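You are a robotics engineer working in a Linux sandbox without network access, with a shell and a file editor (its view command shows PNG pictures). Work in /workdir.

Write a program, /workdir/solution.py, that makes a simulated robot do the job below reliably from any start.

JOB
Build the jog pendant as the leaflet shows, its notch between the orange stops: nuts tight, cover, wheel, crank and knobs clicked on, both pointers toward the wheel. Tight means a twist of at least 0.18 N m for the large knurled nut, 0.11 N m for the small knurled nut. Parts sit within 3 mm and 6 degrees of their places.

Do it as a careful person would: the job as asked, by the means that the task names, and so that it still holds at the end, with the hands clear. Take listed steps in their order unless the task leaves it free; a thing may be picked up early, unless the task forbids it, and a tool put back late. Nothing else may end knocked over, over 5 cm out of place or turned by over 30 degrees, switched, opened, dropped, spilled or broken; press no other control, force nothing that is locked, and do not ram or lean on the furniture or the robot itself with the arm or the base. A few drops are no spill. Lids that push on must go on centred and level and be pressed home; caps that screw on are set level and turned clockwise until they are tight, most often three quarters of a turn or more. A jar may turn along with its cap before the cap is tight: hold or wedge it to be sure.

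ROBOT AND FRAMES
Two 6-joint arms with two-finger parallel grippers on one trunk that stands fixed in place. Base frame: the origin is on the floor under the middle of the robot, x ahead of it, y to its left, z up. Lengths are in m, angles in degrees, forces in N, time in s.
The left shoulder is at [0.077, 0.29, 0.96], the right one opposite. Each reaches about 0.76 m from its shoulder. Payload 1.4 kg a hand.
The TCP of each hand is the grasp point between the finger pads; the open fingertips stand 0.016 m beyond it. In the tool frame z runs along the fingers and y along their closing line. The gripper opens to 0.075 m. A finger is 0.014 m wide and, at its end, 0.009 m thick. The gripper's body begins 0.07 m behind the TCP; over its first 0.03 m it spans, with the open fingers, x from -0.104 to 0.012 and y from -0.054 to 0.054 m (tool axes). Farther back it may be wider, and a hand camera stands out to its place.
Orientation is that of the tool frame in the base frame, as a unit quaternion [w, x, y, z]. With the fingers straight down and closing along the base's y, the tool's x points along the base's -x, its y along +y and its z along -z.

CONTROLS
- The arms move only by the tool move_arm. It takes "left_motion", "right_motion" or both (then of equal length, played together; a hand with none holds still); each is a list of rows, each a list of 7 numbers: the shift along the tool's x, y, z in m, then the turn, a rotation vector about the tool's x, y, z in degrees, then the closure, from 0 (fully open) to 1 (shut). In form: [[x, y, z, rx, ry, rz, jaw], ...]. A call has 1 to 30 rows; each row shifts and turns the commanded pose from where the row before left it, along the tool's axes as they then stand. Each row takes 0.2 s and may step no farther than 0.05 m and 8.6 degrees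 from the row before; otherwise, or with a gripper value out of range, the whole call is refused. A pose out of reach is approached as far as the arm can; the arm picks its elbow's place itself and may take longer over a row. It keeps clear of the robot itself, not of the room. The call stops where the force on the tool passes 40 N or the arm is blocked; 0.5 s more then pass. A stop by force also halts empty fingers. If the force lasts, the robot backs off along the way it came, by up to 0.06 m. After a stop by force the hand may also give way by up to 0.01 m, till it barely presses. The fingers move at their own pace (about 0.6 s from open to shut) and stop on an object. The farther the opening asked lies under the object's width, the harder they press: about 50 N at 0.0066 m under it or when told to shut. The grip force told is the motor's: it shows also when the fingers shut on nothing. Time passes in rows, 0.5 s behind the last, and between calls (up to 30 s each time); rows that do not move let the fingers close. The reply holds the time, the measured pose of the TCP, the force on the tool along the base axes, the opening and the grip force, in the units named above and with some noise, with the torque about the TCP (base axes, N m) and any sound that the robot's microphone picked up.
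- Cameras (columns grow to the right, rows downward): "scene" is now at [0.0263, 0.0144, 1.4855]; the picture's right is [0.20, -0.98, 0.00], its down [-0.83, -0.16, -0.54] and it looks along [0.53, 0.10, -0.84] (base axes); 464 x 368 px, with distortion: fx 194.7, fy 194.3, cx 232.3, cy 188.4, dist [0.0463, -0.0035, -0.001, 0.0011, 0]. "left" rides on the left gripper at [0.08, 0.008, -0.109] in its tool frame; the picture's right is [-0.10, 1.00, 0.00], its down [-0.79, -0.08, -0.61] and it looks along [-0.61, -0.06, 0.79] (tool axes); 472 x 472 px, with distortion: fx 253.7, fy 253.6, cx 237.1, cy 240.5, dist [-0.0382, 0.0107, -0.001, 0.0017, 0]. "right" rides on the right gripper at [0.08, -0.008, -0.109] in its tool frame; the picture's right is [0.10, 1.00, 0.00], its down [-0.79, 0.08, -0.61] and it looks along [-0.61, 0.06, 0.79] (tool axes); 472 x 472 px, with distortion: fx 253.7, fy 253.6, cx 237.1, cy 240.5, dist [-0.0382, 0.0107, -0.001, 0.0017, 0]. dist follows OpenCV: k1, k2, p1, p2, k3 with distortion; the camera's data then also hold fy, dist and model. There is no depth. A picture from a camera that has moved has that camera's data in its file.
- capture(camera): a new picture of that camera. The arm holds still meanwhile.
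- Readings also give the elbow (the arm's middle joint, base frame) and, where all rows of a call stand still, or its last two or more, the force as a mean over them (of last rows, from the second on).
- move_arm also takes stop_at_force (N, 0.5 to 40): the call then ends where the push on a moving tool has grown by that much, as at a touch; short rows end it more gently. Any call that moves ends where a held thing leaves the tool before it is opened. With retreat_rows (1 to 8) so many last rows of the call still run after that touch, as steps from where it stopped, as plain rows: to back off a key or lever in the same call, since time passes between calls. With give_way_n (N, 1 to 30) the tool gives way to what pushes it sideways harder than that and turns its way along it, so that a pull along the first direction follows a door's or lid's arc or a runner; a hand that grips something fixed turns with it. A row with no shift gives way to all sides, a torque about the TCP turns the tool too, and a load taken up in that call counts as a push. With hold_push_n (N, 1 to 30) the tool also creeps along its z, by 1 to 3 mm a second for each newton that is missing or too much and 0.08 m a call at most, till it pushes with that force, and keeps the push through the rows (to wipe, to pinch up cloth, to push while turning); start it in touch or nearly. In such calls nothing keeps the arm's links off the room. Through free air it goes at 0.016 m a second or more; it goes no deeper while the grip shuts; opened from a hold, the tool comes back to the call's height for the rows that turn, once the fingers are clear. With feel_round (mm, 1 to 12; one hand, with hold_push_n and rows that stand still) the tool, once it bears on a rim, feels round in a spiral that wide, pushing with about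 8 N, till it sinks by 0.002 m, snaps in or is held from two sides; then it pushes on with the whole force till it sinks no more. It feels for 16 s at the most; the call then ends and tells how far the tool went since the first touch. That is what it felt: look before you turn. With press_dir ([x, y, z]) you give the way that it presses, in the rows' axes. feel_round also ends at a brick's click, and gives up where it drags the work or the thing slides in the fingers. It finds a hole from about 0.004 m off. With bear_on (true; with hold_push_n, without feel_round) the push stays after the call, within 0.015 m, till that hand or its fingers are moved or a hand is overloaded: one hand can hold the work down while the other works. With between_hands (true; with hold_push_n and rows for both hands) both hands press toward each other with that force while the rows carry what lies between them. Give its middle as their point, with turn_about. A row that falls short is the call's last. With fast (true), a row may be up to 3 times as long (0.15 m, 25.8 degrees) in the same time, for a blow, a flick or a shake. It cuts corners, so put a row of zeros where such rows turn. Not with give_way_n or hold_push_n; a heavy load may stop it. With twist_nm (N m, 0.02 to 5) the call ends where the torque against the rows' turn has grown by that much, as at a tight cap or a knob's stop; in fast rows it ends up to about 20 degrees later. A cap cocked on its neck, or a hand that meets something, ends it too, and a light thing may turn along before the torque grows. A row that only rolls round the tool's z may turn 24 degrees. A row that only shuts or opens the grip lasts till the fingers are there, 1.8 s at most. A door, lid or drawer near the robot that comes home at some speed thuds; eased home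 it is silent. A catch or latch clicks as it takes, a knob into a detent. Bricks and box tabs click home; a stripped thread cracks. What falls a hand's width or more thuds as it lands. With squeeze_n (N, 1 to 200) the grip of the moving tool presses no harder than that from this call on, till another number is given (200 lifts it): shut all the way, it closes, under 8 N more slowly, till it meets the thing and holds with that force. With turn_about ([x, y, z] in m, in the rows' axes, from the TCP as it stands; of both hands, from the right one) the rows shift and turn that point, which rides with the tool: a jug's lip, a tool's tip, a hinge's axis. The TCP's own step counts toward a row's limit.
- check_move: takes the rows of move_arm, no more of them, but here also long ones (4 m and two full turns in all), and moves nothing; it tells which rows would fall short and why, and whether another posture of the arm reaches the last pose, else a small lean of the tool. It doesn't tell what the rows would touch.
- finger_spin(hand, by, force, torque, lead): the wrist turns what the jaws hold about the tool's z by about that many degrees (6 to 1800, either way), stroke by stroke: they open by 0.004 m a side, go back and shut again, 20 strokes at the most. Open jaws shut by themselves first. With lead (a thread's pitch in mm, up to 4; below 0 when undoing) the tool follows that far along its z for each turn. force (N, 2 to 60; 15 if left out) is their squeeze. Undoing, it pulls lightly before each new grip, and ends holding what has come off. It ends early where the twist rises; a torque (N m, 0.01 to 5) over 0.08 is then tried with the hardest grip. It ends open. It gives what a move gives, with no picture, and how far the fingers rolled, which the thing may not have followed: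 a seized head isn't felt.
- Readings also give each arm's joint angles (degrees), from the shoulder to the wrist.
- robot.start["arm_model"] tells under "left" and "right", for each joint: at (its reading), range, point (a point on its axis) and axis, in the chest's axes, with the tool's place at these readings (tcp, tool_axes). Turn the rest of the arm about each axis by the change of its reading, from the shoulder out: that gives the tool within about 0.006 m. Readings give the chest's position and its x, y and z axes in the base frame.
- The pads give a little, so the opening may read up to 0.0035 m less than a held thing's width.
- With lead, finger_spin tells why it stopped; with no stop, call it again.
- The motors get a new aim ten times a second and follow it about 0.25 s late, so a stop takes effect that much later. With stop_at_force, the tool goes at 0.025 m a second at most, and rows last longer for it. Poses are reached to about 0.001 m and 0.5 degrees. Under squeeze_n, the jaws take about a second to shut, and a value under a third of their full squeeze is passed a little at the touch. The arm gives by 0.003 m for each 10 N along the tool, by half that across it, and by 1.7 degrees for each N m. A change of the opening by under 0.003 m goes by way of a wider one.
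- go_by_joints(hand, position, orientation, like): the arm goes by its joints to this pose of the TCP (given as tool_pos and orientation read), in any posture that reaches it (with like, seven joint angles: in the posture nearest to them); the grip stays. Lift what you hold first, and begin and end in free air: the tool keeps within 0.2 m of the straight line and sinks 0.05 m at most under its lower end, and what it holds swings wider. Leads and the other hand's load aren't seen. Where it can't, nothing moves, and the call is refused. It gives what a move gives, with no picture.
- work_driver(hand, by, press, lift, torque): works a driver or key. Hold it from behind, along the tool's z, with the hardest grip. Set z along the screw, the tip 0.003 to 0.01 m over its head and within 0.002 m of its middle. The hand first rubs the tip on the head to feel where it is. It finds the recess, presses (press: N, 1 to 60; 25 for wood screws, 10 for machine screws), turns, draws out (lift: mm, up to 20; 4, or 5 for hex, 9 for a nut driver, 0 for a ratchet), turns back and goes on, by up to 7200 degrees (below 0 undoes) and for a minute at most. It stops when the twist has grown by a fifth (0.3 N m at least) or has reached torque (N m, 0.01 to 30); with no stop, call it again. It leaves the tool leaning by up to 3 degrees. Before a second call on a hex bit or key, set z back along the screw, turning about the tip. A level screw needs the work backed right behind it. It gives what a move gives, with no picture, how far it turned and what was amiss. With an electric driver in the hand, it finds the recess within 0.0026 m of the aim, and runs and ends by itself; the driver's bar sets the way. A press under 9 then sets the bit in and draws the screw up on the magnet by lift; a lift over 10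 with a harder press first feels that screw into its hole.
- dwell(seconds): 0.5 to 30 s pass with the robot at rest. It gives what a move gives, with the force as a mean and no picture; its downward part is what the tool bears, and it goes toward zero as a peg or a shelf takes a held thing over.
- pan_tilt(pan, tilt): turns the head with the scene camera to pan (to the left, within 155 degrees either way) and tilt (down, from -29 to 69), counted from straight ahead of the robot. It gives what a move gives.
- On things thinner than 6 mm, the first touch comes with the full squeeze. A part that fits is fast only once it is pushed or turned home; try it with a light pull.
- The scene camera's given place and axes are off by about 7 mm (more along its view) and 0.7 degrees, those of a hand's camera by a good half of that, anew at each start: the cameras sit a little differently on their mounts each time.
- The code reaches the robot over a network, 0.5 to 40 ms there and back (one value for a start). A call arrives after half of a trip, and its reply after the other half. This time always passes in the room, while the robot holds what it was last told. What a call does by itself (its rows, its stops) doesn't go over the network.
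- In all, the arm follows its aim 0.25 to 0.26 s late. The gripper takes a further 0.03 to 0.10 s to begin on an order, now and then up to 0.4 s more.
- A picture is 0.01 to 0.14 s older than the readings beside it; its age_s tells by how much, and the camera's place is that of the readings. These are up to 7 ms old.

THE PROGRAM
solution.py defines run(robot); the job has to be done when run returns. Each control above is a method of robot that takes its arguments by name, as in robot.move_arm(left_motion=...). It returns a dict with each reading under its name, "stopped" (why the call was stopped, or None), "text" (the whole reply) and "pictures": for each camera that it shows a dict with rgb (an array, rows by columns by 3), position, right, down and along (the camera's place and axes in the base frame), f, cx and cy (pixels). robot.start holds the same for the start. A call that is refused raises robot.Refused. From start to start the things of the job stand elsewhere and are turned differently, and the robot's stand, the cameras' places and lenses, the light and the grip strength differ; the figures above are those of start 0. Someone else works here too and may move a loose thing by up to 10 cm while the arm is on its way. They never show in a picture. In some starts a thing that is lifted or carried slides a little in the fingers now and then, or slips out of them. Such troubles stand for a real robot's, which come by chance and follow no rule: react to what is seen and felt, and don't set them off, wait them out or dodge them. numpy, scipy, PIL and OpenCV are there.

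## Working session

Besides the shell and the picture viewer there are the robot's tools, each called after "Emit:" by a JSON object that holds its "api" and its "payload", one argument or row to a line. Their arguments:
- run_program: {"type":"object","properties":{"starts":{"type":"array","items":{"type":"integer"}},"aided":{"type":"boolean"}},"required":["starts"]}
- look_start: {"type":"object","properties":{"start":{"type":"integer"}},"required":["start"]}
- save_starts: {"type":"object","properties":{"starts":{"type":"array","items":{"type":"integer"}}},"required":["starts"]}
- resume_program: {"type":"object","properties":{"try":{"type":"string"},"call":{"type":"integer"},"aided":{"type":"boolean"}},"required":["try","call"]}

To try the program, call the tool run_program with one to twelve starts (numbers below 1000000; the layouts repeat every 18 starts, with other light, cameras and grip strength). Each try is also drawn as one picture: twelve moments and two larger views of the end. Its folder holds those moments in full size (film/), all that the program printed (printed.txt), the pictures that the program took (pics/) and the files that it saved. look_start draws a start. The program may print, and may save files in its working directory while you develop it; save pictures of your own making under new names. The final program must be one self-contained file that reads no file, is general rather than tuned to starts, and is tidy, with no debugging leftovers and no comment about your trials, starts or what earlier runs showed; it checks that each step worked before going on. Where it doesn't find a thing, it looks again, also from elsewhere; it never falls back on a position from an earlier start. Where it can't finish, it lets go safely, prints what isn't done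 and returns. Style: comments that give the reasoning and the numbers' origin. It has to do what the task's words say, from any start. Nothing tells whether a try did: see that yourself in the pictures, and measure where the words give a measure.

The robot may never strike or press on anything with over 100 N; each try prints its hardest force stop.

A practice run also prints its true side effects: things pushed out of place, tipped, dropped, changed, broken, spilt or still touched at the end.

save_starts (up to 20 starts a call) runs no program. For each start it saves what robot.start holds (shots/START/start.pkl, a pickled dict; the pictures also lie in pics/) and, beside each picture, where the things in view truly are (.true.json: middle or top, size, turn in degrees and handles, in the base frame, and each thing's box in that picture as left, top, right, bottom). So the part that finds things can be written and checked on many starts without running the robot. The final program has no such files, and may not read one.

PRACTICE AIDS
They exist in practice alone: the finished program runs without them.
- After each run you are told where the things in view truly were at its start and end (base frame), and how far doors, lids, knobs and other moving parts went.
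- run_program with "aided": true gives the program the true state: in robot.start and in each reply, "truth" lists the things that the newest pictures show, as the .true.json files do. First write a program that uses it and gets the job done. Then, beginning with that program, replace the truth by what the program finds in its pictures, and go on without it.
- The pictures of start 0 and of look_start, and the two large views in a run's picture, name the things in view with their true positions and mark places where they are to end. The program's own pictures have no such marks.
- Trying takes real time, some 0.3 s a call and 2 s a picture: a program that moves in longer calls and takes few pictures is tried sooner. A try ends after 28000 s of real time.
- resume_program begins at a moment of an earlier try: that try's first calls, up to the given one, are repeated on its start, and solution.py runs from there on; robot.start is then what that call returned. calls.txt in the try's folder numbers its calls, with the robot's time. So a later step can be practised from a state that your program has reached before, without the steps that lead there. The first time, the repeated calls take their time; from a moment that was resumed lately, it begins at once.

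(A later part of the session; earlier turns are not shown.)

```bash
cd /workdir && wc -l src/*.py && cat src/h_job.py
```

```text
    99 src/a_geom.py
   131 src/b_shape.py
   243 src/c_parts.py
   230 src/d_view.py
   368 src/df_find.py
   346 src/e_arm.py
   247 src/f_bench.py
   139 src/g_plan.py
   721 src/h_job.py
    72 src/z_dev.py
  2596 total


# ---------------------------------------------------------------------------
# The job.
# ---------------------------------------------------------------------------

@dataclasses.dataclass
class Seat:
    """Where a part belongs: on which earlier part, at which place of that, and how it gets there.

    ledges: heights above the seat at which the part is caught if it is off by more than their play (in x, y).
    stiffness: the lean of the hand that counts as a slight drawback.
    clicks: whether it has to be pressed home.
    twist: for a nut, the torque (N m) that makes it tight.
    patience: the cost of going there directly above which the part is rather laid down on the way.
    """

    name: str
    kind: Kind
    parent: str
    at: tuple
    ledges: dict
    stiffness: float = 15
    clicks: bool = False
    twist: float = None
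    patience: float = 4

    @property
    def entry(self):
        return max(self.ledges)


# The ledges are the rims of the seats, the tops of the shafts and the shoulders of the bushings; their play is
# the clearance and what the chamfers add to it.
SEATS = [
    Seat("shell", SHELL, "cradle", (0, 0, 14.3), {8.6: 2}),
    Seat("board", BOARD, "shell", (BOARD_X + 0.3, 0, 7.3), {10.2: (5, 1.8), 6.5: 1.5}),
    Seat("near switch", SWITCH, "board", (SWITCH_XS[0] - BOARD_X, 0, BOARD_TOP), {4.7: 1.5}),
    Seat("far switch", SWITCH, "board", (SWITCH_XS[1] - BOARD_X, 0, BOARD_TOP), {4.7: 1.5}),
    Seat("encoder", ENCODER, "board", (ENCODER_X - BOARD_X, 0, BOARD_TOP), {4.4: 2.2}),
    Seat("gland", GLAND, "shell", (-84.8, 0, 4.8), {13: (1, 9), 10.3: (9, 0.75)}, 40),
    Seat("cover", COVER, "shell", (0, 0, 18.1), {36: 3.5, 17: 1.5}, 8, clicks=True),
    Seat("ring", RING, "encoder", (0, 0, 22.1), {23: 5.5, 13.5: 1.8}),
    Seat("near nut", SMALL_NUT, "near switch", (0, 0, 25.3), {14.8: 3.3, 5.3: 1.3}, twist=0.11),
    Seat("far nut", SMALL_NUT, "far switch", (0, 0, 25.3), {14.8: 3.3, 5.3: 1.3}, twist=0.11),
    Seat("large nut", LARGE_NUT, "encoder", (0, 0, 31.1), {14.8: 5.3, 4.8: 1.4}, twist=0.18),
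    Seat("wheel", WHEEL, "encoder", (0, 0, 37), {9: 1.5}, 10, clicks=True),
    Seat("near knob", KNOB, "near switch", (0, 0, 31.2), {8.8: 1.5}, 8, clicks=True),
    Seat("far knob", KNOB, "far switch", (0, 0, 31.2), {8.8: 1.5}, 8, clicks=True),
    Seat("crank", CRANK, "wheel", (0, -15, 5.7), {8: 1.2}, 25, clicks=True, patience=20),    # it is hard to stand it up
]
FLOORS = (0, 13, 24, 45)        # what a stray part may lie on: the mat, the cover or cradle, the board, the pendant


class Doubt:
    """How far a held part may be from where the pictures put it, as weights on a grid of errors.

    A picture tells the part's direction well and its distance badly. The height at which it comes to rest tells
    that, since it can only stand on the ledge to which its true offset leads.
    """

    def __init__(self, sight, along):
        side, across = unit(cross(sight, Z)), np.arange(-2.4, 2.5, 0.4)
        steps = grid(np.arange(-8, 8.1, 0.4), across, across)
        self.errors = steps @ np.array([sight, side, cross(sight, side)])
        self.prior = (1 + np.square(steps / (along, 0.55, 0.55)) / 4).prod(axis=1) ** -2.5      # with long tails
        self.prior /= self.prior.sum()
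        self.weights = self.prior

    def aim(self):
        """The sideways offset, as pictured, at which the part is likeliest to go in."""
        level = self.errors * (1, 1, 0)
        best = level[self.weights.argmax()]
        for _ in range(8):      # a landing scatters by 0.6 mm, and the seats have a little more play than that
            near = self.weights * np.exp(-0.5 * np.square((level - best) / 0.9).sum(axis=1))
            best = near @ level / near.sum()
        return -best

    def landed(self, offset, ledges):
        """Learn from the offset at which the part seems to stand; returns the chance that it is home, and its height."""
        true, passing, caught = offset + self.errors, 1.0, 0.0

        def stands_at(height):
            return np.exp(-0.5 * ((true[:, 2] - height) / 0.9) ** 2)

        for height, play in ledges.items():     # even within the play it may stick on a chamfer
            catching = 0.1 + 0.9 * ndtr(3 * (np.linalg.norm(true[:, :2] / play, axis=1) - 1))
            caught = caught + passing * catching * (0.03 + stands_at(height - 0.3))
            passing = passing * (1 - catching)
        home = (0.02 + passing) * stands_at(0.2) * self.weights
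        weights = home + caught * self.weights
        chance, self.weights = home.sum() / weights.sum(), 0.97 * weights / weights.sum() + 0.03 * self.prior
        return chance, self.weights @ true[:, 2]


class Job(Bench):
    def __init__(self, robot):
        super().__init__(robot)
        self.seated = {"cradle": self.cradle}
        self.turned = {}        # for each nut, how far the hand has turned it
        self.tight = set()
        self.last_seen = {}     # for each kind, where one was lost sight of
        self.mishaps = 0        # in the present step
        self.blind = 0          # pictures in a row that did not show the held part

    def place_of(self, seat):
        parent = self.seated[seat.parent]
        yaw = yaw_of(self.seated.get("shell", parent).T if parent.kind is not BOARD else parent.T)
        return pose(parent.T[:3, 3] + rot(Z * (yaw_of(parent.T) if parent.kind.turn == 360 else 0)) @ seat.at, yaw=yaw)

    # --- Finding a thing

    def refit(self, views, thing, prior, reach=3.0, mean=None):
        """Correct the thing's pose from the views, and return the fit."""
        fit = locate(views, thing.kind.shape, [thing.T], prior, reach, self.bodies(thing), mean=mean)
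        dbg("refit", thing.kind.name, fit.support, fit.T[:3, 3], fit=fit, view=views[0], quiet=True)
        if fit.plausible:
            thing.T = fit.T
        return fit

    def nearer_arm(self, point):
        return min(self.arms, key=lambda arm: np.linalg.norm(point - arm.shoulder))

    def inspect(self, thing, arm):
        """Look at the thing closely from two sides; tells whether it is still there."""
        views = self.look_at(arm, thing.middle, 205 + thing.kind.radius / 2, (-35, 35))
        if views:
            seen = examine(views[::-1], thing.kind, thing.T, self.bodies(thing), 9, thorough=True)
            dbg("inspect", thing.kind.name, seen.quality, gap(seen.T, thing.T), "tilt", tilt_of(seen.T), seen.middle, view=views[-1])
            if seen.quality > 0.29:
                thing.T, thing.quality = trued(views, seen, self.bodies(thing)), seen.quality
                return True
        self.things.remove(thing)
        return False

    def search(self, kind, near):
        """Look again for a thing: round where it last was, then over the whole mat from changing places."""
        if near is not None:
            views = []
            for dx, dy in ((0, 0), (70, 60), (70, -60), (-70, 60), (-70, -60)):
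                target = near * (1, 1, 0) + (dx, dy, 0)
                views += self.look_at(self.nearer_arm(target), target, 250, [dy / 3])
                if len(views) in (1, 3, 5):
                    self.take_stock(views, near[:2] - 170, near[:2] + 170, (0,) if len(views) < 5 else FLOORS)
                    if kind not in self.missing():
                        return
        for shift, turn in (((0, 0), 25), ((40, 45), -25), ((-30, -40), 0)):
            if self.loose(kind):
                return
            self.survey(shift, turn, (0,) if turn > 0 else FLOORS)

    def fetch(self, kind):
        """A loose thing of the kind, freshly seen."""
        for _ in range(4):
            if not self.loose(kind) or kind in self.last_seen:
                self.search(kind, self.last_seen.pop(kind, None))
            if not self.loose(kind):
                break
            thing = min(self.loose(kind), key=lambda thing: np.linalg.norm(thing.middle))
            if self.inspect(thing, self.nearer_arm(thing.middle + Y * -40)):
                return thing
            self.search(kind, thing.middle)
            for found in self.loose(kind):
                if np.linalg.norm(found.middle - thing.middle) < 8:
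                    return found
        raise Trouble(f"the {kind.name} was not found")

    # --- Taking and leaving

    def descend(self, arm, measure, height, last, about=None):
        """Come down from a height over a goal to the last height, steering by pictures.

        measure() takes a picture and tells the nudge that leads to the goal. Friction leaves the arm a little off
        its command at each stop, so each picture is heeded less than the one before; and while the hand is
        not in line at the last height, it bobs, which frees the joints.
        """
        for k in range(9):
            miss = measure() + np.r_[Z * height, 0, 0, 0]
            aside, askew = np.linalg.norm(miss[:2]), np.linalg.norm(miss[3:])
            dbg("  descend", height, miss)
            if aside > 25 or askew > 25:
                raise Trouble("a part is not where it was thought to be")
            if height <= last and k > 0 and (aside < 0.7 + 0.12 * k and askew < 1 + 0.2 * k or k == 8):
                return miss
            miss *= max(0.4, 1 / (1 + 0.7 * k))
            lower = max(last, height - 5) if height > last + 8 else last
            if height > last:
                arm.creep(miss + np.r_[Z * (lower - height), 0, 0, 0], about=about)
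            else:
                arm.creep(miss + np.r_[Z * 5, 0, 0, 0], -Z * 5, about=about)
            height = lower

    def ease_off(self, arm):
        """Take the load off the hand, which would else spring when it lets go."""
        arm.creep(gap(shifted(arm.tool(), -Z * 2), arm.aimed()))

    def touch_down(self, arm):
        """Lower the hand till it no longer follows and bears down with more than the joints' friction accounts for."""
        for _ in range(6):
            before = arm.tool()[2, 3]
            arm.creep(-Z * 4)
            if before - arm.tool()[2, 3] < 1.6 and arm.push() > 3:
                return

    def pick(self, thing, errand):
        arm, kind = errand.arm, thing.kind

        def measure(touching=False):
            # A picture tells a thing's distance to only 2 mm; the height of the mat, where known, tells it better.
            view, flat = self.look(arm), lies_flat(kind, thing.T)
            floor, doubt = (lowest_tip(arm.tool()), 0.7) if touching else (0, 1.2 if view.anchored else 3)
            mean = shifted(levelled(kind, thing.T), Z * floor) if flat else None
            prior = spread(4, 4, doubt, 0.6, 0.6, 4) if flat else spread(4, 4, 2, 2, 2, 3)
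            if not self.refit([view], thing, prior, 6, mean).plausible and \
                    self.refit([view], thing, spread(8, 8, 8, 2, 2, 4), 16).quality < 0.3:
                raise Trouble(f"the {kind.name} is no longer where it was")
            return gap(thing.T @ errand.grasp, arm.tool())

        arm.jaws(errand.opening, squeeze_n=200)
        tips = lowest_tip(thing.T @ errand.grasp, errand.opening)
        hover, clear = min(thing.corners[:, 2].max() - tips, 16) + 4, tips - thing.corners[:, 2].min()
        self.travel(arm, shifted(thing.T @ errand.grasp, Z * (hover + 8)))
        miss = self.descend(arm, measure, hover + 8, hover)
        thin = lies_flat(kind, thing.T) and (clear < 1 or kind.grips[0][0][2] < 1)
        if thin:
            arm.creep(-Z * (hover + 1 - miss[2]))
            self.touch_down(arm)
            miss = measure(True)
        else:
            # Friction holds the arm up to 5 mm behind its command, so the height is always come at from above.
            arm.creep(-Z * (hover - 3 - miss[2]))
            for k in range(5):
                miss = measure()
                if -1.8 - 0.2 * k < miss[2] < 1.4 + 0.2 * k or k == 4:
                    break
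                rise = 12 * (miss[2] > 0)
                arm.creep(miss * (0.4, 0.4, 0, 0, 0, 0) + np.r_[Z * rise, 0, 0, 0], Z * (miss[2] * (1.2 if rise else 0.8) - rise))
        dbg("down", miss, "tips", lowest_tip(arm.tool()), arm.push())
        if np.linalg.norm(miss[:2]) > 4.5 or abs(miss[2]) > (6 if thin else 4):
            raise Trouble(f"the fingers are not round the {kind.name}")

        before = arm.tool()
        arm.jaws(0)
        dbg("grip", arm.opening(), errand.width)
        # The pads give by up to 3.5 mm; a thing that is taken askew may turn till it lies flat against them.
        if not -max(4.5, errand.rough * errand.width / 2) < arm.opening() - errand.width < 1.4 + 4 * errand.rough:
            arm.jaws(errand.opening)
            raise Trouble(f"the fingers did not get the {kind.name} properly")
        hold = inv(arm.tool()) @ thing.T
        arm.held, arm.hold = thing, shifted(hold, -Y * apply(hold, apply(errand.grasp, Z * TIP))[1])
        arm.width = min(errand.width, arm.opening() + 3.5)
        # As the fingers shut, they may take the thing with them as the arm settles, or squeeze it out sideways.
        self.check_hold(arm, self.look(arm), (gap(arm.tool(), before)[:3], 1.5 * cross(before[:3, 1], Z)), fresh=True)
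        arm.creep(Z * (10 + 9 * thin))
        if self.check_hold(arm, self.look(arm), (), fresh=True) < 0.28 and not errand.rough:
            raise Trouble(f"the {kind.name} does not sit in the fingers as it should")

    def check_hold(self, arm, view, slides=(4 * Z,), fresh=False):
        """See how the thing sits in the fingers now, and tell how well the picture shows it there.

        It can only move in the pads' plane, in which the camera lies too. A picture tells a move across its sight
        well and one along it badly, so the move is taken to lie along the slide that is likeliest.
        """
        thing, tool = arm.held, view.cam @ inv(arm.mount)
        if not arm.grips():
            raise Trouble(f"the {thing.kind.name} has slipped out of the fingers")
        closing, large = tool[:3, 1], thing.kind.radius > 40
        across = unit(cross(closing, thing.middle - view.eye))
        way = unit(0.5 * across + sum((slide - closing * (slide @ closing)) * (slide @ across) for slide in slides))
        prior = spread(3, 0.35, 1.5 if large else 0.15, *((1.5, 2, 3) if fresh else (0.7, 4, 0.7)),
                       axes=np.column_stack([way, closing, cross(way, closing)]))
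        bodies = self.bodies(thing)
        starts = [nudged(thing.T, np.r_[way * far, closing * tip])
                  for far in np.arange(-10.5, 11, 1.5) for tip in ((-6, -3, 0, 3, 6) if large else (0,))]
        fit = locate([view], thing.kind.shape, starts, prior, 0.8, bodies, mean=thing.T, search=3)
        # The first sights are against the plain mat. Later ones are against clutter, and must be clearly better.
< truncated lines 289-442 >
...ce_of(seat)[:3, 3] + 0.7 * miss[:3] * (1, 1, 0), yaw=yaw_of(thing.T))
                thing.fixed, self.seated[seat.name] = True, thing
                return
        raise Trouble(f"the {seat.name} does not sit in its place")

    def neighbours(self, thing):
        """The loose parts that lie on the thing, and those that lie within a finger's room of it."""
        riders, beside = [], []
        for other in self.things:
            if other is not thing and other.kind.grips and not other.fixed:
                skin = apply(other.T, other.kind.skin)
                gaps = [thing.kind.shape.distance(apply(inv(thing.T), skin - Z * drop)).min() for drop in (0, 3, 6, 10)]
                if min(gaps) < 0 and other.middle[2] > max(thing.middle[2], other.kind.middle[2]) + 1.5:
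                    riders.append(other)
                elif gaps[0] < 25:
                    beside.append(other)
        return riders, beside

    def shift(self, thing, errand):
        dbg("relay", thing.kind.name, errand.arm.side, errand.cost, errand.goal[:3, 3], yaw_of(errand.goal))
        self.pick(thing, errand)
        self.put_down(errand)

    def clear_away(self, things):
        """Take one of the things to a free place; tells whether that changed anything."""
        for thing in things:
            if not self.inspect(thing, self.nearer_arm(thing.middle)):
                return True
            planner = Planner(self, thing)
            errand = planner.aside(self.arms[0]) or planner.aside(self.arms[1])
            if errand:
                self.shift(thing, errand)
                return True
        return False

    def mount(self, seat):
        """Fit one part. Where no grasp suits both ends of its way, it is first laid down somewhere handier."""
        for relays in range(6):
            thing = self.fetch(seat.kind)
            riders, beside = self.neighbours(thing)
            if self.clear_away(riders):
                continue
            if riders and self.mishaps < 3:     # in the end it is lifted all the same, and what lies on it slides off
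                raise Trouble(f"the {riders[0].kind.name} lies on the {seat.kind.name}")
            planner, place = Planner(self, thing), self.place_of(seat)
            goals = [(0, place @ pose(yaw=yaw)) for yaw in range(0, 360, seat.kind.turn or 15)]
            errand = planner.best(goals, seat.entry + 12, seat.stiffness)
            dbg("direct", errand and errand.cost)
            if errand is None or errand.cost > seat.patience + 6 * relays:
                detour = planner.aside(self.nearer_arm(place[:3, 3]))
                if detour and (errand is None or detour.cost + 2 < errand.cost):
                    self.shift(thing, detour)
                    continue
            if errand:
                dbg("errand", seat.name, errand.arm.side, errand.cost, "yaw", yaw_of(thing.T @ errand.grasp @ pose(yaw=180)), "lean", 180 - tilt_of(errand.grasp), "open", errand.opening)
                self.pick(thing, errand)
                self.confirm(seat, errand.arm, self.insert(seat, errand))
                return
            if not self.clear_away(beside):
                break
        raise Trouble(f"no arm can take the {seat.kind.name} to its place")

    # --- The nuts

    THREAD = 3.0        # a nut slides down to this far above its end, and the pitch is 1 mm
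    STROKE = 40.0       # each way; farther round, a finger would meet the neighbouring nut

    @staticmethod
    def nut_grip(foot, yaw):
        """The grip on a nut that comes down on the point foot; the lower corner of the fingertips stays just above that.

        Leaning by 15 degrees puts the wrist over the nut, so that the arm's large joints hardly move in a stroke,
        and lifts the backs of the fingers over the neighbouring shaft.
        """
        return hand_pose(foot + Z * 5.5, yaw, 15) @ pose(Z * (3 - TIP))

    def wrench(self, foot):
        """The arm, and the middle yaw of its strokes, that best turn a nut there."""
        options = []
        for arm, middle in itertools.product(self.arms, (0, -8, 8)):
            joints = [arm.solve(self.nut_grip(foot, middle + self.STROKE * k / 2)) for k in range(-2, 3)]
            if all(q is not None for q in joints):
                options.append((abs(middle) / 8 + max(0, 55 - min(q[2] for q in joints)) / 5, arm.side, arm, middle))
        if not options:
            raise Trouble("no arm can turn the nut")
        return min(options, key=lambda option: option[:2])[2:]

    def stroke(self, arm, nut, foot, yaws, squeeze, twist):
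        """Grip the nut, turn it through the yaws and let go; returns the last yaw, and whether the twist ended it."""
        width = 2 * nut.kind.radius
        arm.jaws(0, squeeze_n=squeeze)
        if abs(arm.opening() - width) > 3:
            raise Trouble(f"the fingers did not get the {nut.kind.name}")
        stopped = arm.trace([self.nut_grip(foot, yaw) for yaw in yaws[1:]], twist_nm=twist)
        yaw = yaw_of(arm.aimed() @ pose(yaw=180))
        dbg("stroke", squeeze, yaws[0] - yaw, "twist", arm.twist(), vec(*arm.read("contact_force")), arm.opening(), stopped and stopped[:60], tr(self, "nut"))
        arm.jaws(width + 8, squeeze_n=200)
        if self.sprung():
            raise Trouble("a part has sprung off")
        return yaw, "torque" in str(stopped)

    def tighten(self, seat):
        """Run the nut down its thread by strokes of the wrist, and pull it tight."""
        nut, foot = self.seated[seat.name], self.place_of(seat)[:3, 3] - Z * self.THREAD
        (arm, middle), trim, stops = self.wrench(foot), np.zeros(3), 0
        yaw = middle + self.STROKE

        def measure():
            self.look(arm)
            return gap(self.nut_grip(foot, yaw), arm.tool())

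        arm.jaws(2 * nut.kind.radius + 8, squeeze_n=200)
        self.travel(arm, shifted(self.nut_grip(foot, yaw), Z * 25))
        self.descend(arm, measure, 25, 15)
        arm.creep(-Z * 15)
        for _ in range(32):
            turned = self.turned.get(seat.name, 0)
            nut.T = shifted(self.place_of(seat), -Z * min(self.THREAD, turned / 400))
            # The last part is turned slowly, since the arm runs on for 0.3 s after a stop, and too much twist
            # would wrench the cover off. The pads then need 1 N of squeeze for each 0.011 N m, and some to spare.
            last = turned > 1000 or stops
            yaws = middle + (np.linspace(30, -30, 31) if last else np.linspace(self.STROKE, -self.STROKE, 11))
            if abs(yaw - yaws[0]) > 1:
                arm.trace([self.nut_grip(foot + trim, yaw + share * (yaws[0] - yaw))
                           for share in (0.1, 0.3, 0.55, 0.78, 0.93, 1)], fast=True)
            yaw = yaws[0]
            for _ in range(3):
                miss = measure()[:3]
                dbg("  nut miss", miss, trim, arm.push())
                trim = np.clip(trim + 0.3 * miss, -4, 4)
                if np.linalg.norm(miss) < (3 if last else 4.5):
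                    break
                arm.follow([self.nut_grip(foot + trim + share * miss, yaw) for share in (0.7, 0)], 2.5)
            # The nut gets what is asked or a little less, so nearly half as much again is asked.
            yaw, stopped = self.stroke(arm, nut, foot + trim, yaws, 90 * seat.twist + 17 if last else 15, 1.3 * seat.twist + 0.027)
            self.turned[seat.name] = turned + yaws[0] - yaw
            # It is tight when a fresh grip meets the twist at once. Before its three turns that is doubted longer.
            stops = stops + 1 if stopped and yaws[0] - yaw < 25 else int(stopped)
            if stops >= (2 if turned > 1050 else 4):
                break
        else:
            raise Trouble(f"the {seat.name} does not get tight")
        arm.creep(Z * 22)
        down = shifted(self.place_of(seat), -Z * self.THREAD)
        miss, quality = self.measure_seated(self.two_views(arm, foot), nut, down)
        nut.T = down
        if quality > 0.25 and miss[2] > 2:
            raise Trouble(f"the {seat.name} is not down")
        self.tight.add(seat.name)

    # --- Checking and mending

    def amiss(self, seats):
        """Look the pendant over from three sides; returns those of the seats whose parts do not show in their places."""
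        views, faulty = self.look_at(self.nearer_arm(Z), Z * 50, 215, (-45, 0, 45)), []
        for seat in seats:
            thing, place = self.seated[seat.name], shifted(self.place_of(seat), -Z * self.THREAD * (seat.name in self.tight))
            if seat.kind.turn < 360:
                place = pose(place[:3, 3], yaw=yaw_of(thing.T))
            miss, quality = self.measure_seated(views, thing, place)
            if quality < 0.36 or np.linalg.norm(miss[:2]) > 3 or abs(miss[2]) > 4 or abs(miss[5]) > 6:
                faulty.append(seat)
            else:
                thing.T = pose(place[:3, 3] + 0.7 * miss[:3] * (1, 1, 0), yaw=yaw_of(thing.T))
        return faulty

    def unseat(self, seats):
        for seat in seats:
            self.seated.pop(seat.name).fixed = False

    def visit(self, thing, grasps, width, opening):
        """Bring a hand to the easiest of these poses in the frame of a part of the pendant; returns the arm."""
        planner = Planner(self, thing)
        efforts = [(planner.effort(arm, thing.T @ grasp, width, (2,), 40), arm, thing.T @ grasp)
                   for grasp in grasps for arm in self.arms]
        efforts = [(effort[0], arm, tool) for effort, arm, tool in efforts if effort]
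        if not efforts:
            raise Trouble(f"no arm can get at the {thing.kind.name}")
        arm, tool = min(efforts, key=lambda effort: effort[0])[1:]
        arm.jaws(opening, squeeze_n=200)
        self.travel(arm, shifted(tool, Z * 30))
        self.descend(arm, lambda: self.look(arm) and gap(tool, arm.tool()), 30, 22)
        arm.creep(-Z * 22)
        return arm

    def sprung(self):
        """Whether fewer parts are clicked on than have been."""
        return self.link.clicks < sum(seat.clicks for seat in SEATS if seat.name in self.seated)

    def mend(self):
        """A part has sprung off. Fit it anew if it has left its place; else press all clicked parts on again."""
        tops = [seat for seat in SEATS if seat.clicks and seat.name in self.seated and seat.kind is not COVER]
        self.unseat(self.amiss(tops) if tops else [])
        cover = self.seated["cover"]
        for x in (-30, 30) if not tops else ():      # gripping cover and shell at once squares them
            arm = self.visit(cover, [hand_pose((x, 0, -6), 0, lean) @ pose(-Z * TIP) for lean in (0, 15, 30)], 58, 70)
            arm.jaws(0, squeeze_n=20)
            arm.jaws(70, squeeze_n=200)
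        targets = [(self.seated[seat.name], [0], [0]) for seat in tops if seat.name in self.seated]
        for thing, xs, ys in targets + [(cover, xs, (-22, 0, 22)) for xs in ((10, -27), (-27, -64))]:
            if self.sprung():
                arm = self.visit(thing, [hand_pose(spot, yaw, lean) @ pose(-Z * TIP) for lean in (0, 15)
                                         for spot in grid(xs, ys, [thing.kind.height + 1]) for yaw in range(-90, 91, 45)], 0, 0)
                arm.creep(-Z * 25)
                arm.creep(Z * 35)
        if self.sprung():
            raise Trouble("a part has sprung off and does not click on again")

    # --- The whole

    def let_go(self):
        """After a mishap: set down what a hand still holds, and note what it has lost."""
        for arm in self.arms:
            thing = arm.held
            if thing and arm.grips():
                with contextlib.suppress(Trouble):      # where it can't go straight up, it travels from where it is
                    self.ease_off(arm)
                    arm.creep(Z * 25)
                planner = Planner(self, thing)
                errand = planner.onward(arm, planner.free_places(self.arms[0])) or planner.onward(arm, planner.free_places(arm))
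                if errand:
                    self.put_down(errand)
                    continue
            if thing:
                thing.T, arm.held = arm.tool() @ arm.hold, None
                self.things.remove(thing)
                self.last_seen[thing.kind] = thing.middle
            arm.jaws(max(arm.span, min(arm.opening() + 8, FULL_OPENING)), squeeze_n=200)

    def attempt(self, step, *arguments):
        """Do the step, starting it afresh after each mishap."""
        for self.mishaps in range(10):
            try:
                if self.mishaps:
                    self.let_go()
                return step(*arguments)
            except Trouble as trouble:
                dbg("TROUBLE", trouble)
                last_trouble = trouble
                if self.last_goal:
                    self.shunned.append((*self.last_goal, 8 if isinstance(trouble, Bump) else 2))
        raise last_trouble

    def undone(self):
        return [seat for seat in SEATS if seat.name not in (self.tight if seat.twist else self.seated)]

    def advance(self):
        """Do what is due next."""
        if self.sprung():
            return self.mend()
        if self.mishaps and [seat.kind for seat in self.undone()[:1]] == [COVER]:       # what is under it may be in its way
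            self.unseat(self.amiss(SEATS[2:6]))
        for seat in self.undone()[:1]:
            (self.tighten if seat.name in self.seated else self.mount)(seat)
            checkpoint(self, seat.name + (" tight" if seat.name in self.tight else " on"))
            dbg("DONE", seat.name, self.link.clicks, tr(self, "nut", "cover", "knob", "wheel", "crank"))

    def build(self):
        """Go through the leaflet's steps; returns the seats whose parts look wrong in the end."""
        if self.room is None:
            self.attempt(self.find_cradle)
            self.attempt(self.survey)
        for _ in range(3 * len(SEATS)):
            if self.undone() or self.sprung():
                self.attempt(self.advance)
        showing = [seat for seat in SEATS if seat.name in self.seated and (seat.clicks or seat.kind is GLAND)]
        return self.attempt(self.amiss, showing)

    def leave(self):
        """Set down what is held and take the hands away, as far as that can be done."""
        with contextlib.suppress(Trouble):
            self.attempt(self.let_go)
        for arm in self.arms:
            with contextlib.suppress(Trouble):
                self.attempt(self.park, arm)


def run(robot):
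    job, faulty = Job(robot), []
    BENCH[:] = [job]  # dbg
    try:
        faulty = job.build()
    except Trouble as trouble:
        print(f"Stopped, because {trouble}.")
    finally:
        job.leave()
    if job.undone():
        print("Not done: " + ", ".join(seat.name for seat in job.undone()) + ".")
    if faulty:
        print("Fitted, but not seen in the right place: " + ", ".join(seat.name for seat in faulty) + ".")
    if not job.undone() and not faulty:
        print("The pendant is built.")
```

```bash
cd /workdir && sed -n 270,445p src/h_job.py
```

```text
        prior = spread(3, 0.35, 1.5 if large else 0.15, *((1.5, 2, 3) if fresh else (0.7, 4, 0.7)),
                       axes=np.column_stack([way, closing, cross(way, closing)]))
        bodies = self.bodies(thing)
        starts = [nudged(thing.T, np.r_[way * far, closing * tip])
                  for far in np.arange(-10.5, 11, 1.5) for tip in ((-6, -3, 0, 3, 6) if large else (0,))]
        fit = locate([view], thing.kind.shape, starts, prior, 0.8, bodies, mean=thing.T, search=3)
        # The first sights are against the plain mat. Later ones are against clutter, and must be clearly better.
        stay = fit_edges([view], [(thing.kind.shape, pose())], thing.T, 1e4 * prior, bodies, 3).support
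        moved = np.linalg.norm(gap(fit.T, thing.T)[:3])
        dbg("hold", fit.support, stay, gap(inv(tool) @ fit.T, arm.hold), "open", arm.opening(), view=view)
        if fit.support > max(0.36, stay + 0.01 * moved + (-0.02 if fresh or large else 0.05)):
            thing.T, stay = fit.T, fit.support
        thing.T = trued([view], thing, bodies)
        arm.hold = inv(tool) @ thing.T
        return stay

    def release(self, arm, gap=2.5):
        thing = arm.held
        self.ease_off(arm)
        thing.T = arm.tool() @ arm.hold
        arm.jaws(arm.opening() + 2 * gap + 2)
        arm.held = None
        return thing

    def put_down(self, errand):
        arm = errand.arm
        self.travel(arm, shifted(errand.goal, Z * 12) @ inv(arm.hold))
        self.check_hold(arm, self.look(arm))
        arm.creep(-Z * 14)
        self.touch_down(arm)
        thing = self.release(arm, 4)
        thing.T = levelled(thing.kind, thing.T)
        arm.creep(Z * 15)

    # --- Fitting

    def follow_assembly(self, view):
        """The parts have play in the cradle; see where they are now."""
        parts = [thing for thing in self.things if thing.fixed and thing is not self.cradle]
        if parts and view.anchored:
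            fit = fit_edges([view], [thing.body for thing in parts], pose(), spread(0.2, 0.2, 0.01, 0.01, 0.01, 0.1),
                            self.bodies(*parts), 3)
            for thing in parts:
                thing.T = fit.T @ thing.T

    def offset(self, arm, seat, turn):
        """Take a picture, and tell the nudge that would bring the held part to its seat."""
        view = self.look(arm)
        self.blind = self.blind + 1 if self.check_hold(arm, view) < 0.25 else 0
        if self.blind > 3:
            self.blind = 0
            raise Trouble(f"the {seat.name} no longer shows where the fingers held it")
        self.follow_assembly(view)
        dbg("offset", view.anchored, self.place_of(seat)[:3, 3], quiet=True)
        return gap(self.place_of(seat) @ pose(yaw=turn), arm.held.T)

    def press(self, arm, most, lean=(0, 0), done=lambda: False):
        """Bear down harder step by step, leaning sideways, till it is done or pushes with the most; then ease off."""
        step, count = np.r_[lean, -4], 0
        while count < most / 1.5 and arm.push() < most and not done():
            arm.creep(step * (count < 3, count < 3, 1))
            count += 1
        dbg("pressed", count, arm.push())
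        arm.creep(-step * (min(count, 3), min(count, 3), count), pace=5)

    def insert(self, seat, errand):
        """Take the held part to its seat and put it in, lifting it and aiming anew as long as it is caught on a ledge.

        The heights are those commanded. The arm is soft: it bears down with 0.5 N for each mm that it is held up.
        """
        arm, turn = errand.arm, yaw_of(inv(self.place_of(seat)) @ errand.goal)
        ledge, height, clicks, hops, presses, aim = seat.entry, seat.entry + 12, self.link.clicks, 0, 0, np.zeros(6)

        def measure():
            if self.link.clicks < clicks:
                raise Trouble("a part has sprung off")
            return self.offset(arm, seat, turn)

        def clicked():
            return self.link.clicks > clicks

        self.travel(arm, shifted(errand.goal, Z * height) @ inv(arm.hold))
        sight = unit(arm.held.middle - apply(arm.tool(), arm.mount[:3, 3]))
        doubt = Doubt(sight, 0.6 if seat.kind.radius > 40 else 1.4)
        for _ in range(20):
            last_aim, aim = aim, np.r_[doubt.aim(), 0, 0, 0]
            if hops % 4 == 0:
                height = ledge + 3 - self.descend(arm, lambda: measure() + aim, height, ledge + 3, arm.hold)[2]
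            else:       # half of where it has landed is chance
                mend = 0.5 * (miss + last_aim) + aim - last_aim
                arm.creep(mend * (1, 1, 0, 1, 1, 1) + (0, 0, 2, 0, 0, 0), -Z * 7, about=arm.hold)
                height = ledge + 3
            arm.creep(Z * (ledge - 4 - height), pace=1)
            # It is lowered till it is held up; but over a ledge that is much lower, it is aimed anew first.
            height, floor = ledge - 4, max([-7] + [lower + 3 for lower in seat.ledges if lower < ledge - 15])
            while True:
                step = 8.5 if height - floor > 11.5 else height - floor
                arm.creep(-Z * step)
                height, miss = height - step, measure()
                held_up = -miss[2] > height + 6.5
                if held_up or height < floor + 0.1:
                    break
            if floor > 0 and not held_up:
                ledge, hops = floor - 3, 0
                continue
            hops += 1
            chance, stand = doubt.landed(-miss[:3], seat.ledges)
            dbg("landed", seat.name, hops, miss, arm.push(), "aim", aim[:2], "home", chance, "stand", stand)
            inside = stand < min(seat.ledges) - 2
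            if seat.clicks and inside and not clicked():
                self.press(arm, 16, done=clicked)
                presses += 1
            elif not seat.clicks and seat.parent in ("cradle", "shell", "board") and \
                    (inside or hops % 3 == 0) and (chance < 0.9 or seat.entry < 6):
                # On a chamfer, a harder push that leans toward the seat slides it in. On a low rim, a part that is
                # nearer to the camera than it seems looks as if it were home, so the push leans that way as well.
                # The loose switches and encoder would tip under such a push on what goes over them.
                self.press(arm, 10, 2 * unit(miss[:2] + doubt.aim()[:2] + 0.6 * unit(sight[:2])))
                before, miss = miss, measure()
                if miss[2] > before[2] + 1.2:
                    chance, stand = doubt.landed(-miss[:3], seat.ledges)
                dbg("shoved", seat.name, miss, arm.push(), "home", chance)
            if clicked() if seat.clicks else chance > 0.75:
                return turn
            if presses > 3:
                break
            ledge = min([top for top in seat.ledges if top > stand - 2.5], default=seat.entry)
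            ledge = max(top for top in seat.ledges if top < ledge + 5)
            arm.creep(Z * (ledge + 8 - height))
            height = ledge + 8
        raise Trouble(f"the {seat.name} does not go into its place")

    def two_views(self, arm, target):
        """A picture from where the hand is, and one from well round to the side."""
        first = self.look(arm)
        turn = wrap(yaw_of(arm.tool() @ pose(yaw=180)) - arm.bearing(target))
        return [first] + self.look_at(arm, target, 185, [turn - 70 if turn > 0 else turn + 70], above=12)

    def measure_seated(self, views, thing, place):
        """The thing's pose as the views show it near its place, as a miss, and how well they show it."""
        if not views:
            raise Trouble(f"the {thing.kind.name} cannot be looked at")
        self.follow_assembly(views[-1])
        thing.T = place
        quality = self.refit(views[::-1], thing, spread(2, 2, 3, 4, 4, 4), 4).quality
        thing.T = trued(views, thing, self.bodies(thing))
        dbg("seated", thing.kind.name, quality, gap(thing.T, place), thing.T[:3, 3], [v.anchored for v in views], view=views[-1])
        return gap(thing.T, place), quality

    def confirm(self, seat, arm, turn):
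        """Let go, and see from two sides whether the part sits in its place; in doubt, from two more."""
        thing = self.release(arm)
        arm.creep(Z * 15)
        place = self.place_of(seat) @ pose(yaw=turn)
        for least in (0.44, 0.38):      # a part that is seated scores 0.48 or more, one that is tipped about 0.3
            views = self.two_views(arm, place[:3, 3] + thing.kind.middle) if least > 0.4 else \
                self.look_at(arm, thing.middle, 200, (-20, 25))
            miss, quality = self.measure_seated(views, thing, self.place_of(seat) @ pose(yaw=turn))
            level = np.linalg.norm(miss[3:5]) < (12 if seat.twist else 7) and abs(miss[5]) < 5
            if seat.clicks or quality > least and level and np.linalg.norm(miss[:2]) < 2 and miss[2] < 2.8:
                thing.T = pose(self.place_of(seat)[:3, 3] + 0.7 * miss[:3] * (1, 1, 0), yaw=yaw_of(thing.T))
                thing.fixed, self.seated[seat.name] = True, thing
                return
        raise Trouble(f"the {seat.name} does not sit in its place")

    def neighbours(self, thing):
        """The loose parts that lie on the thing, and those that lie within a finger's room of it."""
        riders, beside = [], []
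        for other in self.things:
            if other is not thing and other.kind.grips and not other.fixed:
                skin = apply(other.T, other.kind.skin)
                gaps = [thing.kind.shape.distance(apply(inv(thing.T), skin - Z * drop)).min() for drop in (0, 3, 6, 10)]
                if min(gaps) < 0 and other.middle[2] > max(thing.middle[2], other.kind.middle[2]) + 1.5:
                    riders.append(other)
                elif gaps[0] < 25:
                    beside.append(other)
```

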